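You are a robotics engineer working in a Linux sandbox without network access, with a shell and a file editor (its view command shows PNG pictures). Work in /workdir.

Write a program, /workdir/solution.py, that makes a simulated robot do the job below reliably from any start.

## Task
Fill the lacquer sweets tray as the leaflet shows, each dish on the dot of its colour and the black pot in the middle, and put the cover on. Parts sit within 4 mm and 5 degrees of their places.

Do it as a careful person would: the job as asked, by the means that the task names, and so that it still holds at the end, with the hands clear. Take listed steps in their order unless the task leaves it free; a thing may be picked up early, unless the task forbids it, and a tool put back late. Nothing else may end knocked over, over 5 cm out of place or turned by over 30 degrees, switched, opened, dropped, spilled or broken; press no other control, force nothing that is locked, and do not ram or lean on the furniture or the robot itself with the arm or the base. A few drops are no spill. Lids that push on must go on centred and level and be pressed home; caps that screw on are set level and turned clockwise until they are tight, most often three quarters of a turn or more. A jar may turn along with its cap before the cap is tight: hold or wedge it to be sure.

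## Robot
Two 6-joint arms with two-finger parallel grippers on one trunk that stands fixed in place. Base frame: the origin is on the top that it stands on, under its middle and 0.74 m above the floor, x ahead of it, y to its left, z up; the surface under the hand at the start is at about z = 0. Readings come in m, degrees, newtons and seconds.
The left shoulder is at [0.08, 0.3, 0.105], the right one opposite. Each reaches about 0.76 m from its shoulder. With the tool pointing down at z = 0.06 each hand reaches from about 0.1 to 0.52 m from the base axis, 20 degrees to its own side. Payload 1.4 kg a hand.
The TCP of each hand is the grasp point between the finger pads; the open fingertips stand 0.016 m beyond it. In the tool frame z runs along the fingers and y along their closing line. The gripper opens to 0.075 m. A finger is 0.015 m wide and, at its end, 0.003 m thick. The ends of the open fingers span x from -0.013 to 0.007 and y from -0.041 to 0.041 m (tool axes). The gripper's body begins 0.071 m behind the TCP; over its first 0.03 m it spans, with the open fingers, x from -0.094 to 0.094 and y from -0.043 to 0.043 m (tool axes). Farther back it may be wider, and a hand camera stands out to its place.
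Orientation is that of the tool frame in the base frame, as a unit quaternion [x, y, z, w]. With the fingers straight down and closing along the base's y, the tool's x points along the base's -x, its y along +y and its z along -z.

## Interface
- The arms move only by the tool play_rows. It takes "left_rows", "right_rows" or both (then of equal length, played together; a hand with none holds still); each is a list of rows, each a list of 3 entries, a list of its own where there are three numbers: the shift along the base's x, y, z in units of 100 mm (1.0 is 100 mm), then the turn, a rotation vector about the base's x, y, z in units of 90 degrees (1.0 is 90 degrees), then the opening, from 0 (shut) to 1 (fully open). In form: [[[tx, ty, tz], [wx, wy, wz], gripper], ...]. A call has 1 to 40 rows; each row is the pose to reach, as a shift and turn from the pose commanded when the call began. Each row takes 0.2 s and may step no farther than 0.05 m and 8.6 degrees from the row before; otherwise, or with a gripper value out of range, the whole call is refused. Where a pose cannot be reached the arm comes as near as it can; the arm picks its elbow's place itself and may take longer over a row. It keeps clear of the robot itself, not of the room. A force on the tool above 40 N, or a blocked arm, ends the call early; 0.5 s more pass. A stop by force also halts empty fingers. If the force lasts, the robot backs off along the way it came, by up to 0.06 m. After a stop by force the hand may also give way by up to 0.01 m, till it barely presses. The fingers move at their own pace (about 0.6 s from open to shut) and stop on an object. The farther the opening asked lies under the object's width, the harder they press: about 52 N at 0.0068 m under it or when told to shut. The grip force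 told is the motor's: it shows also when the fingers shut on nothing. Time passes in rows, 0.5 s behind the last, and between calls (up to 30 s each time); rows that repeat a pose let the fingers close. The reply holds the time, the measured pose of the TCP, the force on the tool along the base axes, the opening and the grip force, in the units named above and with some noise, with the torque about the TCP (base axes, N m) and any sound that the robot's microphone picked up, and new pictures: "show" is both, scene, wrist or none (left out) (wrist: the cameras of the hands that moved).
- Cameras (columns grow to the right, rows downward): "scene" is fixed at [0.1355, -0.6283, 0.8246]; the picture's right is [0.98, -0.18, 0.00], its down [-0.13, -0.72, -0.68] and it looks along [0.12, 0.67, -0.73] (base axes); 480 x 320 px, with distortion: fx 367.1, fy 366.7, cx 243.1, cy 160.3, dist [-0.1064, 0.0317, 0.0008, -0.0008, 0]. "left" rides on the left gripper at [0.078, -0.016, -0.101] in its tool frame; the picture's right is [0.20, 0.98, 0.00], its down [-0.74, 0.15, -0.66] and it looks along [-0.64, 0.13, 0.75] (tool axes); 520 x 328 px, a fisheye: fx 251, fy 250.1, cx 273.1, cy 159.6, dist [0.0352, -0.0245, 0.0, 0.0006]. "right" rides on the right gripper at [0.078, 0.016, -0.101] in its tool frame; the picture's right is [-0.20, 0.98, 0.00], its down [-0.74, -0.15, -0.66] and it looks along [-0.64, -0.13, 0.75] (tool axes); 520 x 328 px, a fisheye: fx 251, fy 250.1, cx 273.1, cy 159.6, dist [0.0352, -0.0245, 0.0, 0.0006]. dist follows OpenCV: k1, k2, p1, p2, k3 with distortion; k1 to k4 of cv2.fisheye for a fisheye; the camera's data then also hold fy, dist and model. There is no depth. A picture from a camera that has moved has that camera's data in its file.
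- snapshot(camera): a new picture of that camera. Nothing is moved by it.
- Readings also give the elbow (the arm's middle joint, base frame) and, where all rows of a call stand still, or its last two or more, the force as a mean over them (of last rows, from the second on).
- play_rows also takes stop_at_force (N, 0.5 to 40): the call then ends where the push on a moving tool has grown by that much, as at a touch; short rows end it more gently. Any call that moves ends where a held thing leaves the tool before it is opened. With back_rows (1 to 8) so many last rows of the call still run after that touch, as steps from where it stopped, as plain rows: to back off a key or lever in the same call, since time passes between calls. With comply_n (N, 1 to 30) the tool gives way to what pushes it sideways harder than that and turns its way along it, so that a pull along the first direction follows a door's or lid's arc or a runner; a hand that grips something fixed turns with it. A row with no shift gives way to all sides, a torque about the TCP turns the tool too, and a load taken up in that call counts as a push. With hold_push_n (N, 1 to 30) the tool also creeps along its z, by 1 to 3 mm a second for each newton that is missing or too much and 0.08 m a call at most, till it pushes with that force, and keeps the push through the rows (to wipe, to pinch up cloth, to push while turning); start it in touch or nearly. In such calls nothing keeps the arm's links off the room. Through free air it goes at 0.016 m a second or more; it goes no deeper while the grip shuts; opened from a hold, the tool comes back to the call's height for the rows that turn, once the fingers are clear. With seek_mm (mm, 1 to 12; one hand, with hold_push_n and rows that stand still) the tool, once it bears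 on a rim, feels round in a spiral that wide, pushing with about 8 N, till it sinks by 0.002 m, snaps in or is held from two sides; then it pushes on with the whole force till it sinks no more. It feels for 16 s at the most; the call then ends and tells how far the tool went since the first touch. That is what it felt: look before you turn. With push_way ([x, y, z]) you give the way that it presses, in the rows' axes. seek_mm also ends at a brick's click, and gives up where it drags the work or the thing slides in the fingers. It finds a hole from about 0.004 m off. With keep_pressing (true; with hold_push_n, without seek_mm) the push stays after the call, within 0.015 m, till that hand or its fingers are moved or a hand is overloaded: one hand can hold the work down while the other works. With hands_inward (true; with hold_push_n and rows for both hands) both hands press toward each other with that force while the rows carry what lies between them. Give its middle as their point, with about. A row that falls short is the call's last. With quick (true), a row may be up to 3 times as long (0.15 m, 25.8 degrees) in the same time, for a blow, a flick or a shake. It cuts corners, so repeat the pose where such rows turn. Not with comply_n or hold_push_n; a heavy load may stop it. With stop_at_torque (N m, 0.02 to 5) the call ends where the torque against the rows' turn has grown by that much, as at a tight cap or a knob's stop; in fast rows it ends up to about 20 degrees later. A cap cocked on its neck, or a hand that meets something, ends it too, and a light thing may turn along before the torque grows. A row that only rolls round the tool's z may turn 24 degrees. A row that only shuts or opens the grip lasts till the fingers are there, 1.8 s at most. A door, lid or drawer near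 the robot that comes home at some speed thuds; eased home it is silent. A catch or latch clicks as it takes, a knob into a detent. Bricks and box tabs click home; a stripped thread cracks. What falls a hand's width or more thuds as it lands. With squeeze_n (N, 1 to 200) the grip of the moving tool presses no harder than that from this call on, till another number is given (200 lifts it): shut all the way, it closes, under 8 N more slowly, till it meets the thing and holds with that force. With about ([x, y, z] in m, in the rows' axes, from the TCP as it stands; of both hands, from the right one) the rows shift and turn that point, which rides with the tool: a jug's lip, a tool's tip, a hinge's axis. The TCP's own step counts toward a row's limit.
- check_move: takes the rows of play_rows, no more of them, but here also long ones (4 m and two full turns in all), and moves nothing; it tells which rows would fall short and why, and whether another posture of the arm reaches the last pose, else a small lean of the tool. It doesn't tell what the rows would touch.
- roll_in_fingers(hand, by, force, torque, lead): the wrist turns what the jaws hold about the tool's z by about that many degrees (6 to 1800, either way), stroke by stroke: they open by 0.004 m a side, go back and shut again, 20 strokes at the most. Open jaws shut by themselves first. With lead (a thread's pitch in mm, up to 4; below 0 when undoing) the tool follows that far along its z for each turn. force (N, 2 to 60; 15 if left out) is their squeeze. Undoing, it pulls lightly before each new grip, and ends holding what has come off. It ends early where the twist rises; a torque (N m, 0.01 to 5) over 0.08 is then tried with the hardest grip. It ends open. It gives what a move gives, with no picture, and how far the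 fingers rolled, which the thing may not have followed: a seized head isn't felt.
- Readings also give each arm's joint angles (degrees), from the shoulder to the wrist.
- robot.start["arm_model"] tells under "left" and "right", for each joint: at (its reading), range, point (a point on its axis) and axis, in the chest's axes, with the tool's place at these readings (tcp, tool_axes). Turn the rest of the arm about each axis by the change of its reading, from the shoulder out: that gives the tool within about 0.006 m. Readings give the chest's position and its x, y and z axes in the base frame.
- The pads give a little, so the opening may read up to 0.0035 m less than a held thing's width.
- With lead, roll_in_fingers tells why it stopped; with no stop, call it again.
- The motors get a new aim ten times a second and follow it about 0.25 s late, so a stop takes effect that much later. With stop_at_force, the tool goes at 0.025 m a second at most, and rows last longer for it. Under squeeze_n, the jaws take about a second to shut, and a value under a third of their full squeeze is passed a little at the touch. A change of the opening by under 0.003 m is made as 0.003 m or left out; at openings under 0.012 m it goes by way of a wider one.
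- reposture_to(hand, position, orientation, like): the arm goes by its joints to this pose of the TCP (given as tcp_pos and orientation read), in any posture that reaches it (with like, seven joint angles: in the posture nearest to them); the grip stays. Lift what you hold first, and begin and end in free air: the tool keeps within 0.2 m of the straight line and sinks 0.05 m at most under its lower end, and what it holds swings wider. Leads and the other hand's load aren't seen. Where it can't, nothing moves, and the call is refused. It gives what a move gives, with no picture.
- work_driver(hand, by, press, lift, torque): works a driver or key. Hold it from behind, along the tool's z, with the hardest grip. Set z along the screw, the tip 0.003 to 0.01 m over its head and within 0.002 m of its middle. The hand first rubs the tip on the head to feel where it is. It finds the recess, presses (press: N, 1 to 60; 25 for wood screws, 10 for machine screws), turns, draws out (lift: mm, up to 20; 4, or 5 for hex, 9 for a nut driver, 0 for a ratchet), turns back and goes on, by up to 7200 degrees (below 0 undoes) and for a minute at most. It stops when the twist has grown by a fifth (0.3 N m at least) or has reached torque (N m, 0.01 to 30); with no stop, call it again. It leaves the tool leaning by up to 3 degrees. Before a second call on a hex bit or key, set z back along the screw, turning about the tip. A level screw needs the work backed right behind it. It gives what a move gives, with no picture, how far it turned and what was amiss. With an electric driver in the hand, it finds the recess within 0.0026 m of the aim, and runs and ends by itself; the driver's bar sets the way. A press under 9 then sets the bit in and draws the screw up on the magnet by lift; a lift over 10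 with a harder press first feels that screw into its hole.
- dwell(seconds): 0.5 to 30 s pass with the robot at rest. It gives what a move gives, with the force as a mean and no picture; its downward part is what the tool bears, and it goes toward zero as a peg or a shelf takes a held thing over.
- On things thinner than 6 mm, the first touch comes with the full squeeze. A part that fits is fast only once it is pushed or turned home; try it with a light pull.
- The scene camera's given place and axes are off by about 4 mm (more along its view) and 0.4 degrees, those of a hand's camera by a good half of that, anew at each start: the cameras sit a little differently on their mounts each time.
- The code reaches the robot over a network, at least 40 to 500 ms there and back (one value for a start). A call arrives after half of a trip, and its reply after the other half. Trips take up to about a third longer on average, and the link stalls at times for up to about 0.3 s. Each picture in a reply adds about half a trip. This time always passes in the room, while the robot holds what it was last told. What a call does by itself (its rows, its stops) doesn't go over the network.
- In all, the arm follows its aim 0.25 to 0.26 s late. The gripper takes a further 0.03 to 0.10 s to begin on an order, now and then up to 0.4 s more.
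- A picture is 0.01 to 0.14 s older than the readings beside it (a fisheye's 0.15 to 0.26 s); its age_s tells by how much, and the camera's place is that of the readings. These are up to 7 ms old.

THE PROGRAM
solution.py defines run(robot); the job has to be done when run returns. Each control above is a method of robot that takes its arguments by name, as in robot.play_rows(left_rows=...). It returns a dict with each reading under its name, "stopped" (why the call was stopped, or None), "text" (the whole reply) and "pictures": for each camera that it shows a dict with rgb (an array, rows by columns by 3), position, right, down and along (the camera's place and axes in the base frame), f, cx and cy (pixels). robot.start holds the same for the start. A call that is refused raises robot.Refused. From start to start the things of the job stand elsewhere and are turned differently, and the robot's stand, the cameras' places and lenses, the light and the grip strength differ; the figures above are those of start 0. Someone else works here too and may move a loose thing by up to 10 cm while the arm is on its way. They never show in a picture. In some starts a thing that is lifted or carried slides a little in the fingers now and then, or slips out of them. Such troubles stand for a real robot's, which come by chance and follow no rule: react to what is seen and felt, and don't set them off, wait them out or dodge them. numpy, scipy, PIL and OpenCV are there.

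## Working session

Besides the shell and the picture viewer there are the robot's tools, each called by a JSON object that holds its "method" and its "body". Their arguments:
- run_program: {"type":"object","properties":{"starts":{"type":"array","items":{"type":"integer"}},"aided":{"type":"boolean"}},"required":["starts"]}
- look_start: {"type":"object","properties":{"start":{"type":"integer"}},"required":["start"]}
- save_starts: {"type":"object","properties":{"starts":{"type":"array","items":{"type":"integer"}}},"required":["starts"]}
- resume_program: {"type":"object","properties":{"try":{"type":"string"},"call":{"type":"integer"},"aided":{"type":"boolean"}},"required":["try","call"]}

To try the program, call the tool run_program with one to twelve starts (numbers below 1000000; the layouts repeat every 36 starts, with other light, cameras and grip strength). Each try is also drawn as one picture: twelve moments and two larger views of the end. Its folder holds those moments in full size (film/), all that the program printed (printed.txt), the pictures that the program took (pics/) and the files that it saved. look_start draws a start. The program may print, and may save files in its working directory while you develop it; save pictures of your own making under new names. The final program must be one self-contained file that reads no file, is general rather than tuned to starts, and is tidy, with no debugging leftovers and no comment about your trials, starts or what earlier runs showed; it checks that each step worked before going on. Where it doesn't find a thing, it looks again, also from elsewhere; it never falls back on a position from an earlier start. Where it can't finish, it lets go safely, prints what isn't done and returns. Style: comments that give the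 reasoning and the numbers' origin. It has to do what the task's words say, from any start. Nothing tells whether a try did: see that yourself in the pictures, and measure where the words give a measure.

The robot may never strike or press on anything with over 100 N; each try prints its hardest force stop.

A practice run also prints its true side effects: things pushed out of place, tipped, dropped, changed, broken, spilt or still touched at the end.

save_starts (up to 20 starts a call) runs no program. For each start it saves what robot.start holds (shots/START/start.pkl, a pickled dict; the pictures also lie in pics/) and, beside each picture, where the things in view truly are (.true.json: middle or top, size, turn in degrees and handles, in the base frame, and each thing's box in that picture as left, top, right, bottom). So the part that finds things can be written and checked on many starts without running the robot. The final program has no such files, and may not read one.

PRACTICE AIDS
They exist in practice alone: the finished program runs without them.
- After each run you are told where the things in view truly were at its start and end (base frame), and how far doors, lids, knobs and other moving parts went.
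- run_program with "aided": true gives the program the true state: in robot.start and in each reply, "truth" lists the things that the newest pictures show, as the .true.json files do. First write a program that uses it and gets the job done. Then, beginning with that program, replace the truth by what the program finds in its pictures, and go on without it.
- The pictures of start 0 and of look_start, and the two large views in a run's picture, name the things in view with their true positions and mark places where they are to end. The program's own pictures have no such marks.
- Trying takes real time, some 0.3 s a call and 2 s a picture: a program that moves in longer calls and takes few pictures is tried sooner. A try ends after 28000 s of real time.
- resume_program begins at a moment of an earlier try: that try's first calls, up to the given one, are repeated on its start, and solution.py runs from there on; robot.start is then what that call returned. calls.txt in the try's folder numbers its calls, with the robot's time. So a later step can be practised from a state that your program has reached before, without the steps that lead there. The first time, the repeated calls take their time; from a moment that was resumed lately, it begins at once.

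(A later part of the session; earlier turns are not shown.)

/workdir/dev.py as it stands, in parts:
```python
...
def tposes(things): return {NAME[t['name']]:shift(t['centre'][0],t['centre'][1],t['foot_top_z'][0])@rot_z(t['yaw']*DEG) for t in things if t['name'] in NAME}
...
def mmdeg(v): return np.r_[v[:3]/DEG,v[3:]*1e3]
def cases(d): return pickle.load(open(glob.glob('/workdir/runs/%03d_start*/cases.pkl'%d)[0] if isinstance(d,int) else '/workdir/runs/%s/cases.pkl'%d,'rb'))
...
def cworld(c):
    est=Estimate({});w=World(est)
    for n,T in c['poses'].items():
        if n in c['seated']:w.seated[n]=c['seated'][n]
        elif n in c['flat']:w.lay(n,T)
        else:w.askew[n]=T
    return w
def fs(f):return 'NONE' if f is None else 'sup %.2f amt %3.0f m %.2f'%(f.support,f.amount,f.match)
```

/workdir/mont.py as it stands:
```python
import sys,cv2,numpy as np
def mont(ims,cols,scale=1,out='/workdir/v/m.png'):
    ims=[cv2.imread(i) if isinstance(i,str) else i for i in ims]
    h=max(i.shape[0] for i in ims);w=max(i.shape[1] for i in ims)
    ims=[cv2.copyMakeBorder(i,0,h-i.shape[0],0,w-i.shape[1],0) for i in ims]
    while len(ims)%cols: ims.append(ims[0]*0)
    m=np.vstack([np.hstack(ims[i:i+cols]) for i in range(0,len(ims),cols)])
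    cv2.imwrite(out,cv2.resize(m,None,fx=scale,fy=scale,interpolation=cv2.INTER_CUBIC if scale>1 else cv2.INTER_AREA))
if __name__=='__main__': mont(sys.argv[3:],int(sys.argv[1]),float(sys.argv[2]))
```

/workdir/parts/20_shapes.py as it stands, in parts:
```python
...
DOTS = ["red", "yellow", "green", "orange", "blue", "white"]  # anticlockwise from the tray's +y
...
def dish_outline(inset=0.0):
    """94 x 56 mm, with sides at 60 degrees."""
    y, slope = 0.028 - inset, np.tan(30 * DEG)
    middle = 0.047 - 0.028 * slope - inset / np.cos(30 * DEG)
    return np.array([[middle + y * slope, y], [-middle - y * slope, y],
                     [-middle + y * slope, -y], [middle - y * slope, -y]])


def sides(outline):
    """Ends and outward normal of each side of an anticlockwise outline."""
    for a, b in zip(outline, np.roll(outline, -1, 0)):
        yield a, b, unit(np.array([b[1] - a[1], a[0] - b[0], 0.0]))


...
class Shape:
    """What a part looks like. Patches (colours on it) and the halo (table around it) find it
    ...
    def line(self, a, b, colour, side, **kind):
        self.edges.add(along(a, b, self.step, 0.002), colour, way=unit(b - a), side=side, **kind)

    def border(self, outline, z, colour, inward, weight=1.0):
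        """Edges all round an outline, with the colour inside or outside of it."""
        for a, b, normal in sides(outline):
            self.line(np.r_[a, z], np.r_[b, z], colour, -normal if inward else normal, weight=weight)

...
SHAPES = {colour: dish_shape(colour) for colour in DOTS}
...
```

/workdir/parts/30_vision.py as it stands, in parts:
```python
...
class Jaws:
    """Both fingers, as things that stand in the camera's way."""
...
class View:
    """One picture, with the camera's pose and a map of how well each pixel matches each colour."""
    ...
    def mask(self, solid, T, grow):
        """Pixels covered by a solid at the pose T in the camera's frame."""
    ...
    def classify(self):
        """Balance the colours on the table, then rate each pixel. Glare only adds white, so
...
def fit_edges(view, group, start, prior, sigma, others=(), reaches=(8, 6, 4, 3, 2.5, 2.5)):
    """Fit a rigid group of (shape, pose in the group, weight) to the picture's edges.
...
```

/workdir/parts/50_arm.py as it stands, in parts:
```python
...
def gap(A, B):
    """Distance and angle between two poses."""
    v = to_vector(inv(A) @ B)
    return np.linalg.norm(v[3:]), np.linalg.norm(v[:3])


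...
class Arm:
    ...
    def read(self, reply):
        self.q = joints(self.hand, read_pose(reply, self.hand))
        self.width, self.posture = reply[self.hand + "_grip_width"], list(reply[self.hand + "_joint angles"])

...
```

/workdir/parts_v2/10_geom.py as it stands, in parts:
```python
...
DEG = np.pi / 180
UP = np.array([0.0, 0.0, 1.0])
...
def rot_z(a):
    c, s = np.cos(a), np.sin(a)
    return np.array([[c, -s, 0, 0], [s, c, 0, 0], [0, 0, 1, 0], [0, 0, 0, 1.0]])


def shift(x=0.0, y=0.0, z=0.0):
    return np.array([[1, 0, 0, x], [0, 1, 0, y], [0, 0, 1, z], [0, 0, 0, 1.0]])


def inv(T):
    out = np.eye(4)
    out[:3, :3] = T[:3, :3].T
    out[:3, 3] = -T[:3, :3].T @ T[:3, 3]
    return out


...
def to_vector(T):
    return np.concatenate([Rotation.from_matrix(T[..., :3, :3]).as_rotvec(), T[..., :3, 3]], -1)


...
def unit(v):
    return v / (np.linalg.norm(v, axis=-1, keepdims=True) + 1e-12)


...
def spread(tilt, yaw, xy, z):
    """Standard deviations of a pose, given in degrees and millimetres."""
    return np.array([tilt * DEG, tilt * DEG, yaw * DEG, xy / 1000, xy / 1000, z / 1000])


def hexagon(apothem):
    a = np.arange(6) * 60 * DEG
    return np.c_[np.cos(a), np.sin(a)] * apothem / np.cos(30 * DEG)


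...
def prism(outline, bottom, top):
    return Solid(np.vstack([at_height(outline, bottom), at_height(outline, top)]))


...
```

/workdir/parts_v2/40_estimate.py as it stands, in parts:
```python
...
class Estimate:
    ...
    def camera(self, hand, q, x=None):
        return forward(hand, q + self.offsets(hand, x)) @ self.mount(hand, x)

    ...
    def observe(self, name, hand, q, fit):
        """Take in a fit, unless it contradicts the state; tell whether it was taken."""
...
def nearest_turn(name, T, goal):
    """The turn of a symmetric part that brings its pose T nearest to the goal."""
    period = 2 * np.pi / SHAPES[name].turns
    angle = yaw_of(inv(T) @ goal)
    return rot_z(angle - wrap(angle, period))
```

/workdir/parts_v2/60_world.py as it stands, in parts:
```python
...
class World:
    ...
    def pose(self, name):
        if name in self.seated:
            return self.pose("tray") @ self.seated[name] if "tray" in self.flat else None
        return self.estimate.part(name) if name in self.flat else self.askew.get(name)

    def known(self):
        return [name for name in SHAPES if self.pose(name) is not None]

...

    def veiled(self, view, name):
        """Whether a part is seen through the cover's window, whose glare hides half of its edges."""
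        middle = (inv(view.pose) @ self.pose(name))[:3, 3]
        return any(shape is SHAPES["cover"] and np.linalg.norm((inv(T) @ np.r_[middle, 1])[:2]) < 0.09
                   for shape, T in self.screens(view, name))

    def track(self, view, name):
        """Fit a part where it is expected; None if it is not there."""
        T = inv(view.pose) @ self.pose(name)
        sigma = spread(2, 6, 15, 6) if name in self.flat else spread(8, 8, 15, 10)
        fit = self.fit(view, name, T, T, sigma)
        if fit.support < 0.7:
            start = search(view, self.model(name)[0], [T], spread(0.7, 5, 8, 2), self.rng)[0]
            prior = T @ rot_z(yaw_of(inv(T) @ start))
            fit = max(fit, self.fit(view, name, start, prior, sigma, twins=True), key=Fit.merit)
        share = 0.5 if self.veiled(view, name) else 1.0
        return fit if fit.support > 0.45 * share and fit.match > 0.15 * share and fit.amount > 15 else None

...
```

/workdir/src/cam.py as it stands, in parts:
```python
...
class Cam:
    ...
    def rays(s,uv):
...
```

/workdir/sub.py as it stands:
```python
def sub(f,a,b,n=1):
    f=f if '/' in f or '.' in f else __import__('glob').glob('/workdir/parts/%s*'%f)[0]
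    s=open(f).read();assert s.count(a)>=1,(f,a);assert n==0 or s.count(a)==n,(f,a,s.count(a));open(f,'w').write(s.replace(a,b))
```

View /workdir/v/m.png

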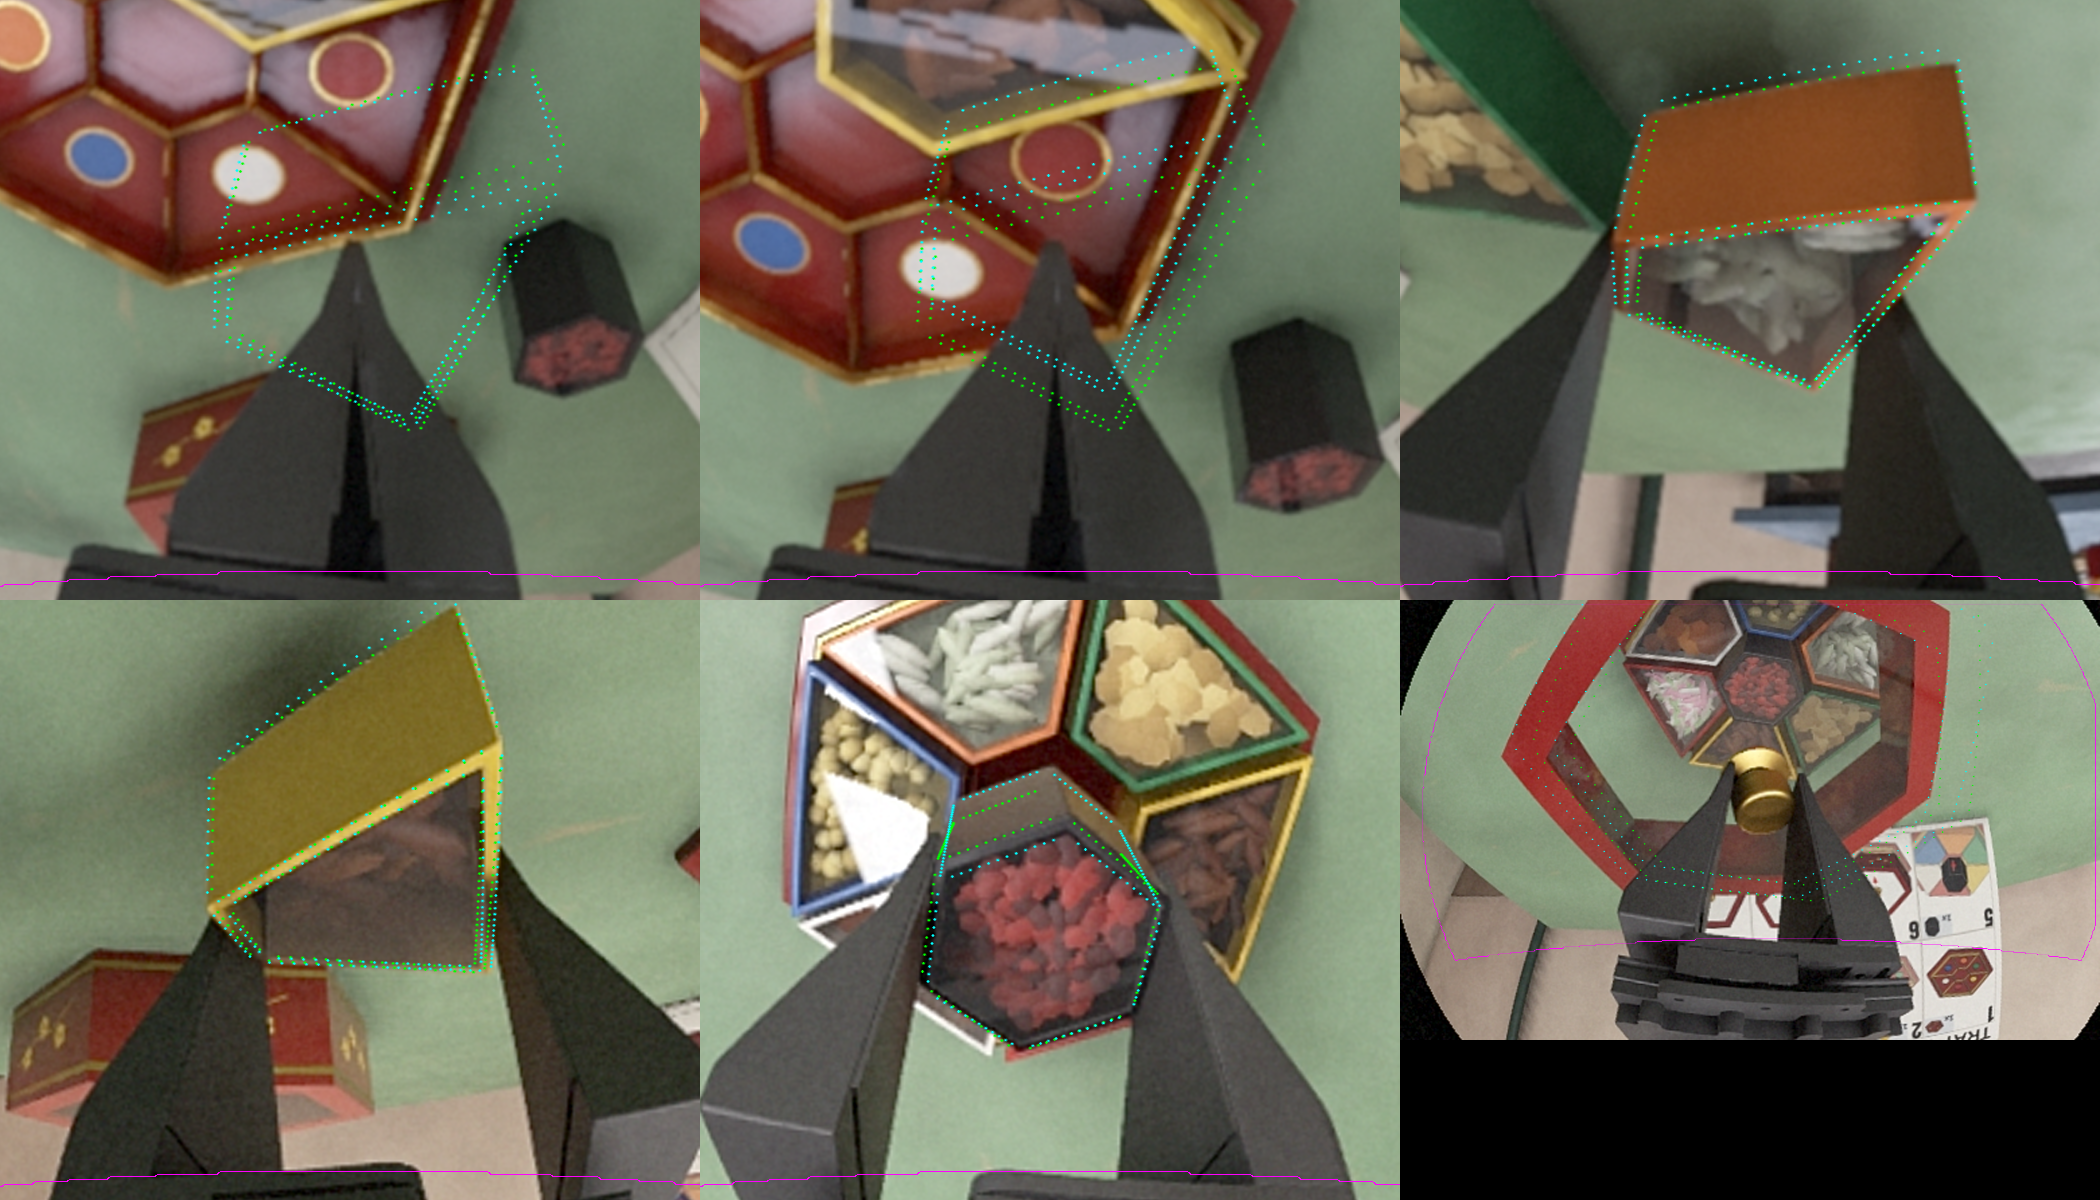

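```bash
cd /workdir && cat > t30.py <<'EOF'
# calibrate dish dims on in-hand views: maximise agreement
exec(open('dev.py').read())
def bare(c):
    v=View(c['pic']);v.pose=c['cam'];v.hand=c['hand'];v.open[v.rays[...,1]>.36]=0;return v.classify()
V=[]
for d in ['013_start0','013_start3']+['015_start%d'%s for s in (0,3,2,21,27,8)]:
    prev=None
    for i,c in cases(d).items():
        n=c['held']
        if n in DOTS and prev is None and c['width']>.05:V.append((d,i,c,bare(c)))
        prev=n
print(len(V))
def mk(colour,top=.036,foot=0.,inset=0.,rim=.0028,grow=0.,longer=0.):
    def ol(i):
        o=dish_outline(i-grow);o[:,0]+=np.sign(o[:,0])*longer;return o
    s=Shape(ol(0),top,1,.003);F=list(sides(ol(0)));G=list(sides(ol(inset)))
    for i,((a,b,n),(a2,b2,_)) in enumerate(zip(F,G)):
        a0,b0,a1,b1=np.r_[a2,foot],np.r_[b2,foot],np.r_[a,top],np.r_[b,top];way=unit(b0-a0)
        s.line(a1,b1,colour,-n,back=n);s.line(a1,b1,'light',-n,front=n,weight=.5);s.line(a0,b0,colour,UP,front=n,weight=.5)
        for lo,hi,inw,o in((a0,a1,way,F[i-1][2]),(b0,b1,-way,F[(i+1)%4][2])):s.line(lo,hi,colour,inw,front=n,back=o,weight=.7)
    s.border(ol(rim),top,colour,inward=False);s.screens=[prism(ol(inset+.0003),foot,top)];return s
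def score(**k):
    S=[];SH={n:mk(n,**k) for n in DOTS};E=[]
    for d,i,c,v in V:
        tool=inv(c['mount']);place=inv(tool)@c['held_seen'];sl=np.r_[np.array([1.2,10,1.2])*DEG,.008,.0025,.008]
        f=fit_edges(v,[(SH[c['held']],place,1.)],tool,tool,sl,[(Jaws(c['width']+.008),tool)]);S.append(f.support);E.append(mmdeg(to_vector(inv(tool)@f.pose)))
    print(k,'%.3f'%np.mean(S),np.mean(E,0),np.std(E,0))
if __name__=='__main__':
  score()
  for k,vals in dict(foot=(-.001,.001,.002,.003),inset=(-.001,.001,.002),rim=(.002,.0024,.0032),grow=(-.0005,.0005,.001),longer=(-.001,.001,.002)).items():
    for x in vals:score(**{k:x})
EOF
time python3 t30.py
```

```text
46
{} 0.727 [-0.25  0.40 -0.09  0.38 -0.25 -0.84] [ 0.39  0.41  0.35  0.45  0.40  0.80]
{'foot': -0.001} 0.704 [-0.26  0.22 -0.09  0.32 -0.26 -0.75] [ 0.40  0.59  0.36  0.53  0.41  0.95]
{'foot': 0.001} 0.738 [-0.20  0.63 -0.12  0.47 -0.26 -0.98] [ 0.37  0.29  0.37  0.37  0.42  0.69]
{'foot': 0.002} 0.746 [-0.15  0.88 -0.14  0.61 -0.27 -1.15] [ 0.37  0.27  0.42  0.37  0.45  0.69]
{'foot': 0.003} 0.748 [-0.09  1.13 -0.18  0.76 -0.30 -1.33] [ 0.35  0.30  0.48  0.43  0.49  0.74]
{'inset': -0.001} 0.683 [ 0.07 -1.39  0.26 -0.66  0.22  0.99] [ 0.64  0.45  0.35  0.34  0.46  0.80]
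{'inset': 0.001} 0.729 [-0.11  1.49 -0.20  1.11 -0.37 -1.88] [ 0.63  0.35  0.45  0.42  0.58  0.74]
{'inset': 0.002} 0.703 [ 0.03  2.05 -0.25  1.51 -0.43 -2.38] [ 0.37  0.41  0.49  0.31  0.60  0.59]
{'rim': 0.002} 0.691 [-0.26  1.46 -0.23 -0.30 -0.26 -0.49] [ 0.63  0.31  0.43  0.48  0.53  0.82]
{'rim': 0.0024} 0.726 [-0.27  0.94 -0.16  0.08 -0.26 -0.72] [ 0.56  0.36  0.40  0.46  0.49  0.81]
{'rim': 0.0032} 0.709 [-0.23 -0.10 -0.04  0.65 -0.23 -0.93] [ 0.28  0.45  0.31  0.42  0.37  0.75]
{'grow': -0.0005} 0.712 [-0.24  0.16 -0.07  1.86 -0.43 -2.59] [ 0.37  0.53  0.34  0.48  0.50  0.88]
{'grow': 0.0005} 0.738 [-0.24  0.68 -0.12 -1.09 -0.07  0.88] [ 0.44  0.33  0.38  0.42  0.41  0.74]
{'grow': 0.001} 0.742 [-0.22  0.90 -0.15 -2.55  0.10  2.62] [ 0.45  0.29  0.41  0.40  0.46  0.70]
{'longer': -0.001} 0.745 [-0.09 -0.50  0.06  1.65 -0.36 -1.87] [ 0.29  0.33  0.27  0.32  0.53  0.62]
{'longer': 0.001} 0.663 [-0.27  1.16 -0.21 -0.89 -0.08  0.25] [ 0.56  0.83  0.54  0.69  0.50  1.27]
{'longer': 0.002} 0.652 [-0.34  2.34 -0.35 -1.72 -0.03  0.63] [ 0.81  1.93  0.93  1.12  0.77  2.15]
real	0m12.124s
user	0m11.651s
sys	0m0.674s
```

```bash
cd /workdir && cat > t31.py <<'EOF'
__name__='x'
exec(open('t30.py').read())
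for foot in (0,.001,.002):
  for grow in (0,.0004,.0008):
    for longer in (-.0005,-.001,-.0015,-.002):
      score(foot=foot,grow=grow,longer=longer)
EOF
time python3 t31.py; grep -h -A12 '"yellow sweets dish"' shots/0/pics/*scene.true.json | tr -d ' \n' | head -c 600
```

```text
46
{'foot': 0, 'grow': 0, 'longer': -0.0005} 0.743 [-0.16 -0.02 -0.01  1.02 -0.30 -1.38] [ 0.34  0.35  0.30  0.38  0.47  0.71]
{'foot': 0, 'grow': 0, 'longer': -0.001} 0.745 [-0.09 -0.50  0.06  1.65 -0.36 -1.87] [ 0.29  0.33  0.27  0.32  0.53  0.62]
{'foot': 0, 'grow': 0, 'longer': -0.0015} 0.746 [-0.03 -0.92  0.12  2.27 -0.40 -2.32] [ 0.34  0.41  0.30  0.31  0.59  0.68]
{'foot': 0, 'grow': 0, 'longer': -0.002} 0.731 [ 0.09 -1.37  0.20  2.93 -0.44 -2.86] [ 0.48  0.48  0.40  0.31  0.66  0.71]
{'foot': 0, 'grow': 0.0004, 'longer': -0.0005} 0.747 [-0.16  0.15 -0.03 -0.17 -0.16  0.04] [ 0.33  0.29  0.30  0.34  0.43  0.65]
{'foot': 0, 'grow': 0.0004, 'longer': -0.001} 0.749 [-0.07 -0.31  0.04  0.47 -0.22 -0.46] [ 0.29  0.28  0.27  0.29  0.48  0.61]
{'foot': 0, 'grow': 0.0004, 'longer': -0.0015} 0.749 [-0.00 -0.75  0.10  1.09 -0.26 -0.92] [ 0.37  0.40  0.29  0.26  0.54  0.65]
{'foot': 0, 'grow': 0.0004, 'longer': -0.002} 0.734 [ 0.11 -1.16  0.18  1.76 -0.30 -1.48] [ 0.47  0.46  0.36  0.27  0.62  0.66]
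{'foot': 0, 'grow': 0.0008, 'longer': -0.0005} 0.749 [-0.13  0.33 -0.06 -1.34 -0.02  1.45] [ 0.32  0.26  0.31  0.32  0.44  0.61]
{'foot': 0, 'grow': 0.0008, 'longer': -0.001} 0.752 [-0.04 -0.13  0.01 -0.71 -0.07  0.94] [ 0.29  0.28  0.27  0.27  0.48  0.57]
{'foot': 0, 'grow': 0.0008, 'longer': -0.0015} 0.750 [ 0.02 -0.55  0.08 -0.08 -0.12  0.48] [ 0.36  0.41  0.29  0.25  0.54  0.62]
{'foot': 0, 'grow': 0.0008, 'longer': -0.002} 0.738 [ 0.12 -0.94  0.15  0.59 -0.18 -0.10] [ 0.44  0.46  0.33  0.25  0.63  0.65]
{'foot': 0.001, 'grow': 0, 'longer': -0.0005} 0.748 [-0.10  0.17 -0.03  1.12 -0.31 -1.50] [ 0.32  0.28  0.30  0.31  0.48  0.63]
{'foot': 0.001, 'grow': 0, 'longer': -0.001} 0.746 [-0.03 -0.28  0.03  1.74 -0.36 -1.96] [ 0.30  0.32  0.27  0.27  0.53  0.62]
{'foot': 0.001, 'grow': 0, 'longer': -0.0015} 0.748 [ 0.05 -0.72  0.10  2.38 -0.41 -2.46] [ 0.40  0.43  0.30  0.26  0.60  0.64]
{'foot': 0.001, 'grow': 0, 'longer': -0.002} 0.730 [ 0.17 -1.15  0.18  3.05 -0.45 -3.02] [ 0.55  0.51  0.38  0.28  0.69  0.69]
{'foot': 0.001, 'grow': 0.0004, 'longer': -0.0005} 0.747 [-0.09  0.36 -0.05 -0.05 -0.17 -0.10] [ 0.31  0.26  0.32  0.31  0.44  0.61]
{'foot': 0.001, 'grow': 0.0004, 'longer': -0.001} 0.748 [ 0.00 -0.10  0.01  0.58 -0.22 -0.58] [ 0.31  0.31  0.28  0.27  0.49  0.59]
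{'foot': 0.001, 'grow': 0.0004, 'longer': -0.0015} 0.749 [ 0.08 -0.55  0.09  1.21 -0.27 -1.05] [ 0.44  0.46  0.30  0.25  0.55  0.65]
{'foot': 0.001, 'grow': 0.0004, 'longer': -0.002} 0.732 [ 0.19 -0.94  0.17  1.89 -0.32 -1.66] [ 0.55  0.52  0.36  0.26  0.66  0.67]
{'foot': 0.001, 'grow': 0.0008, 'longer': -0.0005} 0.752 [-0.07  0.55 -0.08 -1.21 -0.04  1.29] [ 0.31  0.27  0.35  0.34  0.46  0.63]
{'foot': 0.001, 'grow': 0.0008, 'longer': -0.001} 0.749 [ 0.03  0.08 -0.01 -0.58 -0.09  0.80] [ 0.32  0.32  0.30  0.29  0.50  0.59]
{'foot': 0.001, 'grow': 0.0008, 'longer': -0.0015} 0.749 [ 0.10 -0.35  0.07  0.05 -0.14  0.33] [ 0.43  0.47  0.31  0.27  0.56  0.65]
{'foot': 0.001, 'grow': 0.0008, 'longer': -0.002} 0.731 [ 0.20 -0.71  0.13  0.73 -0.20 -0.28] [ 0.52  0.52  0.34  0.25  0.66  0.68]
{'foot': 0.002, 'grow': 0, 'longer': -0.0005} 0.747 [-0.04  0.40 -0.06  1.24 -0.32 -1.64] [ 0.32  0.29  0.34  0.31  0.50  0.63]
{'foot': 0.002, 'grow': 0, 'longer': -0.001} 0.749 [ 0.03 -0.06  0.01  1.87 -0.38 -2.11] [ 0.34  0.39  0.31  0.29  0.56  0.66]
{'foot': 0.002, 'grow': 0, 'longer': -0.0015} 0.749 [ 0.12 -0.51  0.09  2.51 -0.43 -2.62] [ 0.46  0.49  0.33  0.26  0.62  0.66]
{'foot': 0.002, 'grow': 0, 'longer': -0.002} 0.721 [ 0.25 -0.92  0.17  3.18 -0.47 -3.19] [ 0.60  0.58  0.38  0.28  0.72  0.72]
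{'foot': 0.002, 'grow': 0.0004, 'longer': -0.0005} 0.749 [-0.03  0.59 -0.09  0.09 -0.19 -0.26] [ 0.31  0.30  0.37  0.36  0.47  0.67]
{'foot': 0.002, 'grow': 0.0004, 'longer': -0.001} 0.750 [ 0.06  0.12 -0.01  0.71 -0.24 -0.74] [ 0.35  0.39  0.33  0.31  0.52  0.65]
{'foot': 0.002, 'grow': 0.0004, 'longer': -0.0015} 0.750 [ 0.15 -0.33  0.07  1.35 -0.30 -1.22] [ 0.51  0.54  0.34  0.29  0.58  0.68]
{'foot': 0.002, 'grow': 0.0004, 'longer': -0.002} 0.722 [ 0.28 -0.70  0.15  2.03 -0.35 -1.83] [ 0.61  0.60  0.37  0.28  0.69  0.72]
{'foot': 0.002, 'grow': 0.0008, 'longer': -0.0005} 0.751 [-0.01  0.77 -0.11 -1.06 -0.06  1.11] [ 0.31  0.32  0.41  0.41  0.49  0.69]
{'foot': 0.002, 'grow': 0.0008, 'longer': -0.001} 0.749 [ 0.09  0.30 -0.03 -0.44 -0.11  0.64] [ 0.36  0.42  0.36  0.35  0.52  0.65]
{'foot': 0.002, 'grow': 0.0008, 'longer': -0.0015} 0.745 [ 0.17 -0.14  0.04  0.19 -0.17  0.16] [ 0.50  0.55  0.36  0.32  0.58  0.69]
{'foot': 0.002, 'grow': 0.0008, 'longer': -0.002} 0.718 [ 0.29 -0.48  0.11  0.88 -0.23 -0.47] [ 0.61  0.62  0.37  0.30  0.70  0.75]
{"time_s":0.0,"things":[{"name":"lacquersweetstray","centre":[0.349,0.096,0.012],"size":[0.238,0.206,0.023],"yaw":-87.0,"tilt":0,"foot_top_z":[0.0,0.023],"box":[228,138,302,167]},{"name":"redsweetsdish","centre":[0.184,0.213,0.018],"size":[0.094,0.056,0.036],"yaw":-88.0,"tilt":0,"foot_top_z":[0.0,0.036],"box":[198,128,219,155]},{"name":"yellowsweetsdish","centre":[0.142,0.032,0.018],"size":[0.094,0.056,0.036],"yaw":138.0,"tilt":0,"foot_top_z":[0.0,0.036],"box":[181,177,211,206]},{"name":"greensweetsdish","centre":[0.294,0.319,0.018],"size":[0.094,0.056,0.036],"yaw":-100.0,"tilt":0,"foot_top_z"
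real	0m24.272s
user	0m23.779s
sys	0m0.687s
```

```bash
cd /workdir && cat > e2.py <<'EOF'
from sub import sub
sub('20','''    """94 x 56 mm, with sides at 60 degrees."""
    y, slope = 0.028 - inset, np.tan(30 * DEG)
    middle = 0.047 - 0.028 * slope - inset / np.cos(30 * DEG)''','''    """94 x 57 mm, with sides at 60 degrees."""
    y, slope = 0.0285 - inset, np.tan(30 * DEG)
    middle = 0.047 - 0.0285 * slope - inset / np.cos(30 * DEG)''')
# world: looking through the cover
sub('60','''    def known(self):
''','''    def whereabouts(self, name):
        """Where a part is, or else where it was last."""
        return self.last_seen.get(name) if self.pose(name) is None else self.pose(name)

    def known(self):
''')
sub('60','''        middle = (inv(view.pose) @ self.pose(name))[:3, 3]
        return any(''','''        middle = (inv(view.pose) @ self.pose(name))[:3, 3]
        return name == "tray" and any(''')
s=open('parts/60_world.py').read()
a=s.index('    def veiled');b=s.index('    def track')
s=s[:a]+'''    def peer(self, view):
        """Look at the filled tray through the cover's window; tell whether it is where it should be.
        Glare spoils the colours and many of the edges, so only poses near the expected one are tried."""
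        T = inv(view.pose) @ self.pose("tray")
        starts = [T] + [T @ shift(*offset) for offset in hexagon(0.006)]
        fit = max((self.fit(view, "tray", start, start, spread(1, 2, 5, 3)) for start in starts),
                  key=lambda fit: fit.support)
        found = fit.support > 0.24 and fit.amount > 15 and self.estimate.observe("tray", view.hand, view.q, fit)
        view.pose = self.estimate.camera(view.hand, view.q)
        return found

'''+s[b:]
open('parts/60_world.py','w').write(s)
sub('60','''        share = 0.5 if self.veiled(view, name) else 1.0
        return fit if fit.support > 0.45 * share and fit.match > 0.15 * share and fit.amount > 15 else None''',
'''        return fit if fit.support > 0.45 and fit.match > 0.15 and fit.amount > 15 else None''')
EOF
python3 e2.py && cat > t32.py <<'EOF'
exec(open('dev.py').read())
def carry(c):
    v=View(c['pic']);v.pose=c['cam'];v.hand=c['hand'];v.open[v.rays[...,1]>.36]=0;v.classify()
    v.carried=[(SHAPES[c['held']],c['held_seen'])]
    for s in SHAPES[c['held']].masks:v.open[v.mask(s,c['held_seen'],2)]=0
    for s in Jaws(c['width']).screens:v.open[v.mask(s,inv(c['mount']),4)]=0
    return v
rng=np.random.default_rng(0);ims=[]
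for d in ('013_start3','015_start2','015_start8'):
  C=cases(d);good=None
  for i,c in C.items():
    if c['held']!='cover':
        if len(c['seated'])==7 and 'tray' in c['poses']:good=c
        continue
    tp=tposes(c['truth'].values());X=inv(tp['tray'])@tp['cover'];X[2,3]=c['truth']['cover']['centre'][2]-.045
    if np.hypot(*X[:2,3])>.02 or c['truth']['cover']['tilt']>3:continue
    c=dict(c,seated=good['seated'],flat={'tray'});c['poses']=dict(good['poses']);c['poses'].pop('cover',0)
    v=carry(c);w=cworld(c);X=X@nearest_turn('cover',X,inv(w.pose('tray'))@v.pose@c['held_seen']);T=c['held_seen']@inv(X)
    if gap(v.pose@T,w.pose('tray'))[0]>.02:continue
    def peer(T):
        return max((w.fit(v,'tray',S,S,spread(1,2,5,3)) for S in [T]+[T@shift(*o) for o in hexagon(.006)]),key=lambda f:f.support)
    t0=time.time();f=peer(inv(v.pose)@w.pose('tray'));t0=time.time()-t0
    wrong=[]
    for k in range(6):
        a=rng.uniform(0,7);r=rng.uniform(.02,.06);wrong.append(peer(T@shift(r*np.cos(a),r*np.sin(a))@rot_z(rng.normal()*.3)).support)
    print(d,i,'h %.0f'%(X[2,3]*1e3-7.5),fs(f),'vs truth',mmdeg(to_vector(inv(T)@f.pose)),'wrong %.2f'%max(wrong),'%.1fs'%t0)
EOF
python3 t32.py
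```

```text
013_start3 297 h 70 sup 0.35 amt  79 m 0.22 vs truth [-0.68 -0.93  0.06  0.69 -1.90 -0.81] wrong 0.13 1.0s
013_start3 301 h 72 sup 0.38 amt  90 m 0.24 vs truth [-1.76 -1.10 -0.60  1.03 -3.45 -1.11] wrong 0.11 1.1s
013_start3 305 h 66 sup 0.33 amt  73 m 0.24 vs truth [-1.27 -1.08 -0.02  1.71 -3.21 -0.99] wrong 0.10 1.1s
013_start3 309 h 72 sup 0.36 amt  82 m 0.21 vs truth [-1.95 -0.92 -0.52  1.00 -4.79 -0.47] wrong 0.13 1.0s
013_start3 313 h 74 sup 0.37 amt  88 m 0.21 vs truth [-2.09 -1.12 -0.76  1.88 -4.16 -0.11] wrong 0.13 1.1s
013_start3 317 h 74 sup 0.44 amt 120 m 0.23 vs truth [-2.05 -2.07 -0.65  3.52 -4.80  0.23] wrong 0.34 1.1s
013_start3 321 h 74 sup 0.39 amt  95 m 0.22 vs truth [-2.53 -2.22 -0.81  3.57 -4.95 -0.12] wrong 0.45 1.2s
013_start3 325 h 45 sup 0.29 amt  64 m 0.07 vs truth [-0.02  0.17  0.04 -1.02  0.12 -0.30] wrong 0.09 1.1s
013_start3 415 h 70 sup 0.36 amt  86 m 0.22 vs truth [-1.59 -0.84 -0.96  0.31 -3.09  0.69] wrong 0.18 1.1s
013_start3 419 h 72 sup 0.40 amt 104 m 0.22 vs truth [-0.98 -1.81 -0.25  1.95 -4.19  1.49] wrong 0.13 1.1s
013_start3 423 h 76 sup 0.42 amt 113 m 0.24 vs truth [-1.56 -2.39 -0.56  2.79 -4.89  0.42] wrong 0.14 1.1s
015_start2 281 h 70 sup 0.44 amt  53 m 0.20 vs truth [-0.54 -0.74  0.38  3.55 -2.56 -1.20] wrong 0.30 1.1s
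015_start2 284 h 44 sup 0.39 amt  56 m 0.12 vs truth [-0.04 -0.55 -0.44  2.61 -0.37 -2.02] wrong 0.13 1.1s
015_start2 295 h 44 sup 0.33 amt  52 m 0.11 vs truth [-0.02 -0.75  0.30  2.93 -0.77 -2.72] wrong 0.10 1.0s
015_start2 305 h 44 sup 0.29 amt  47 m 0.10 vs truth [ 0.59 -0.32  0.62 -0.48 -0.91  0.38] wrong 0.09 1.1s
015_start2 331 h 68 sup 0.35 amt  78 m 0.20 vs truth [ 1.49  0.48 -0.06 -1.59  0.95  0.41] wrong 0.13 1.1s
015_start2 334 h 45 sup 0.24 amt  44 m 0.08 vs truth [ 0.03 -0.06  0.04 -0.79 -1.43  1.18] wrong 0.12 1.1s
015_start2 346 h 44 sup 0.33 amt  74 m 0.05 vs truth [-0.45 -0.34  0.27 -0.21 -0.43 -0.50] wrong 0.13 1.1s
015_start2 386 h 46 sup 0.24 amt  41 m 0.06 vs truth [ 0.55  0.03  0.23 -1.50  0.40  1.43] wrong 0.06 1.1s
015_start2 393 h 70 sup 0.29 amt  54 m 0.20 vs truth [ 0.98 -0.34  0.54 -0.58  0.39  1.79] wrong 0.10 1.1s
015_start2 396 h 46 sup 0.23 amt  38 m 0.06 vs truth [ 0.04 -0.14  0.09 -1.25 -0.63  1.05] wrong 0.09 1.1s
015_start2 435 h 68 sup 0.28 amt  55 m 0.21 vs truth [ 0.36  0.16  0.20 -0.59 -0.43  1.07] wrong 0.13 1.1s
015_start2 438 h 46 sup 0.25 amt  47 m 0.09 vs truth [ 0.01  0.36 -0.17 -0.86 -0.86  1.22] wrong 0.10 1.1s
015_start8 303 h 68 sup 0.55 amt  61 m 0.18 vs truth [ 1.88 -2.33 -0.52  5.06  2.19 -0.48] wrong 0.17 1.1s
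015_start8 307 h 44 sup 0.48 amt  62 m 0.15 vs truth [ 0.30 -1.46 -0.85  3.61  0.90 -3.30] wrong 0.10 1.1s
015_start8 312 h 24 sup 0.49 amt  69 m 0.10 vs truth [ 0.00 -0.99  0.07  1.44 -0.34  0.27] wrong 0.18 1.1s
015_start8 343 h 74 sup 0.67 amt 128 m 0.37 vs truth [-0.52 -2.55 -0.59  5.59 -2.94  0.58] wrong 0.21 1.1s
015_start8 346 h 45 sup 0.67 amt 123 m 0.13 vs truth [ 0.38 -0.44 -0.15  0.80 -0.17 -0.56] wrong 0.09 1.1s
015_start8 358 h 40 sup 0.66 amt 105 m 0.14 vs truth [-2.59  0.40 -0.73 -0.70 -3.84 -0.33] wrong 0.21 1.1s
015_start8 398 h 72 sup 0.69 amt 140 m 0.39 vs truth [-0.13 -1.02 -0.64  3.44 -1.07  0.68] wrong 0.15 0.9s
015_start8 402 h 46 sup 0.68 amt 129 m 0.11 vs truth [ 0.18 -0.18 -0.84  1.33 -0.25 -0.26] wrong 0.10 1.0s
015_start8 416 h 46 sup 0.74 amt 135 m 0.14 vs truth [-1.07  0.54  0.28  0.50 -0.54 -0.20] wrong 0.10 0.9s
015_start8 425 h 68 sup 0.72 amt 138 m 0.35 vs truth [-0.93  0.64 -0.28 -0.35 -0.70 -0.28] wrong 0.24 1.1s
015_start8 428 h 47 sup 0.70 amt 126 m 0.08 vs truth [-1.16  0.47  0.08 -0.22 -0.84  0.49] wrong 0.16 1.0s
015_start8 433 h 20 sup 0.59 amt  99 m 0.16 vs truth [ 1.42  1.38  0.33 -1.05  2.96 -0.63] wrong 0.11 1.1s
015_start8 439 h 3 sup 0.66 amt  95 m 0.08 vs truth [-0.04  0.20  0.50  0.30  2.07 -0.43] wrong 0.15 1.1s
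```

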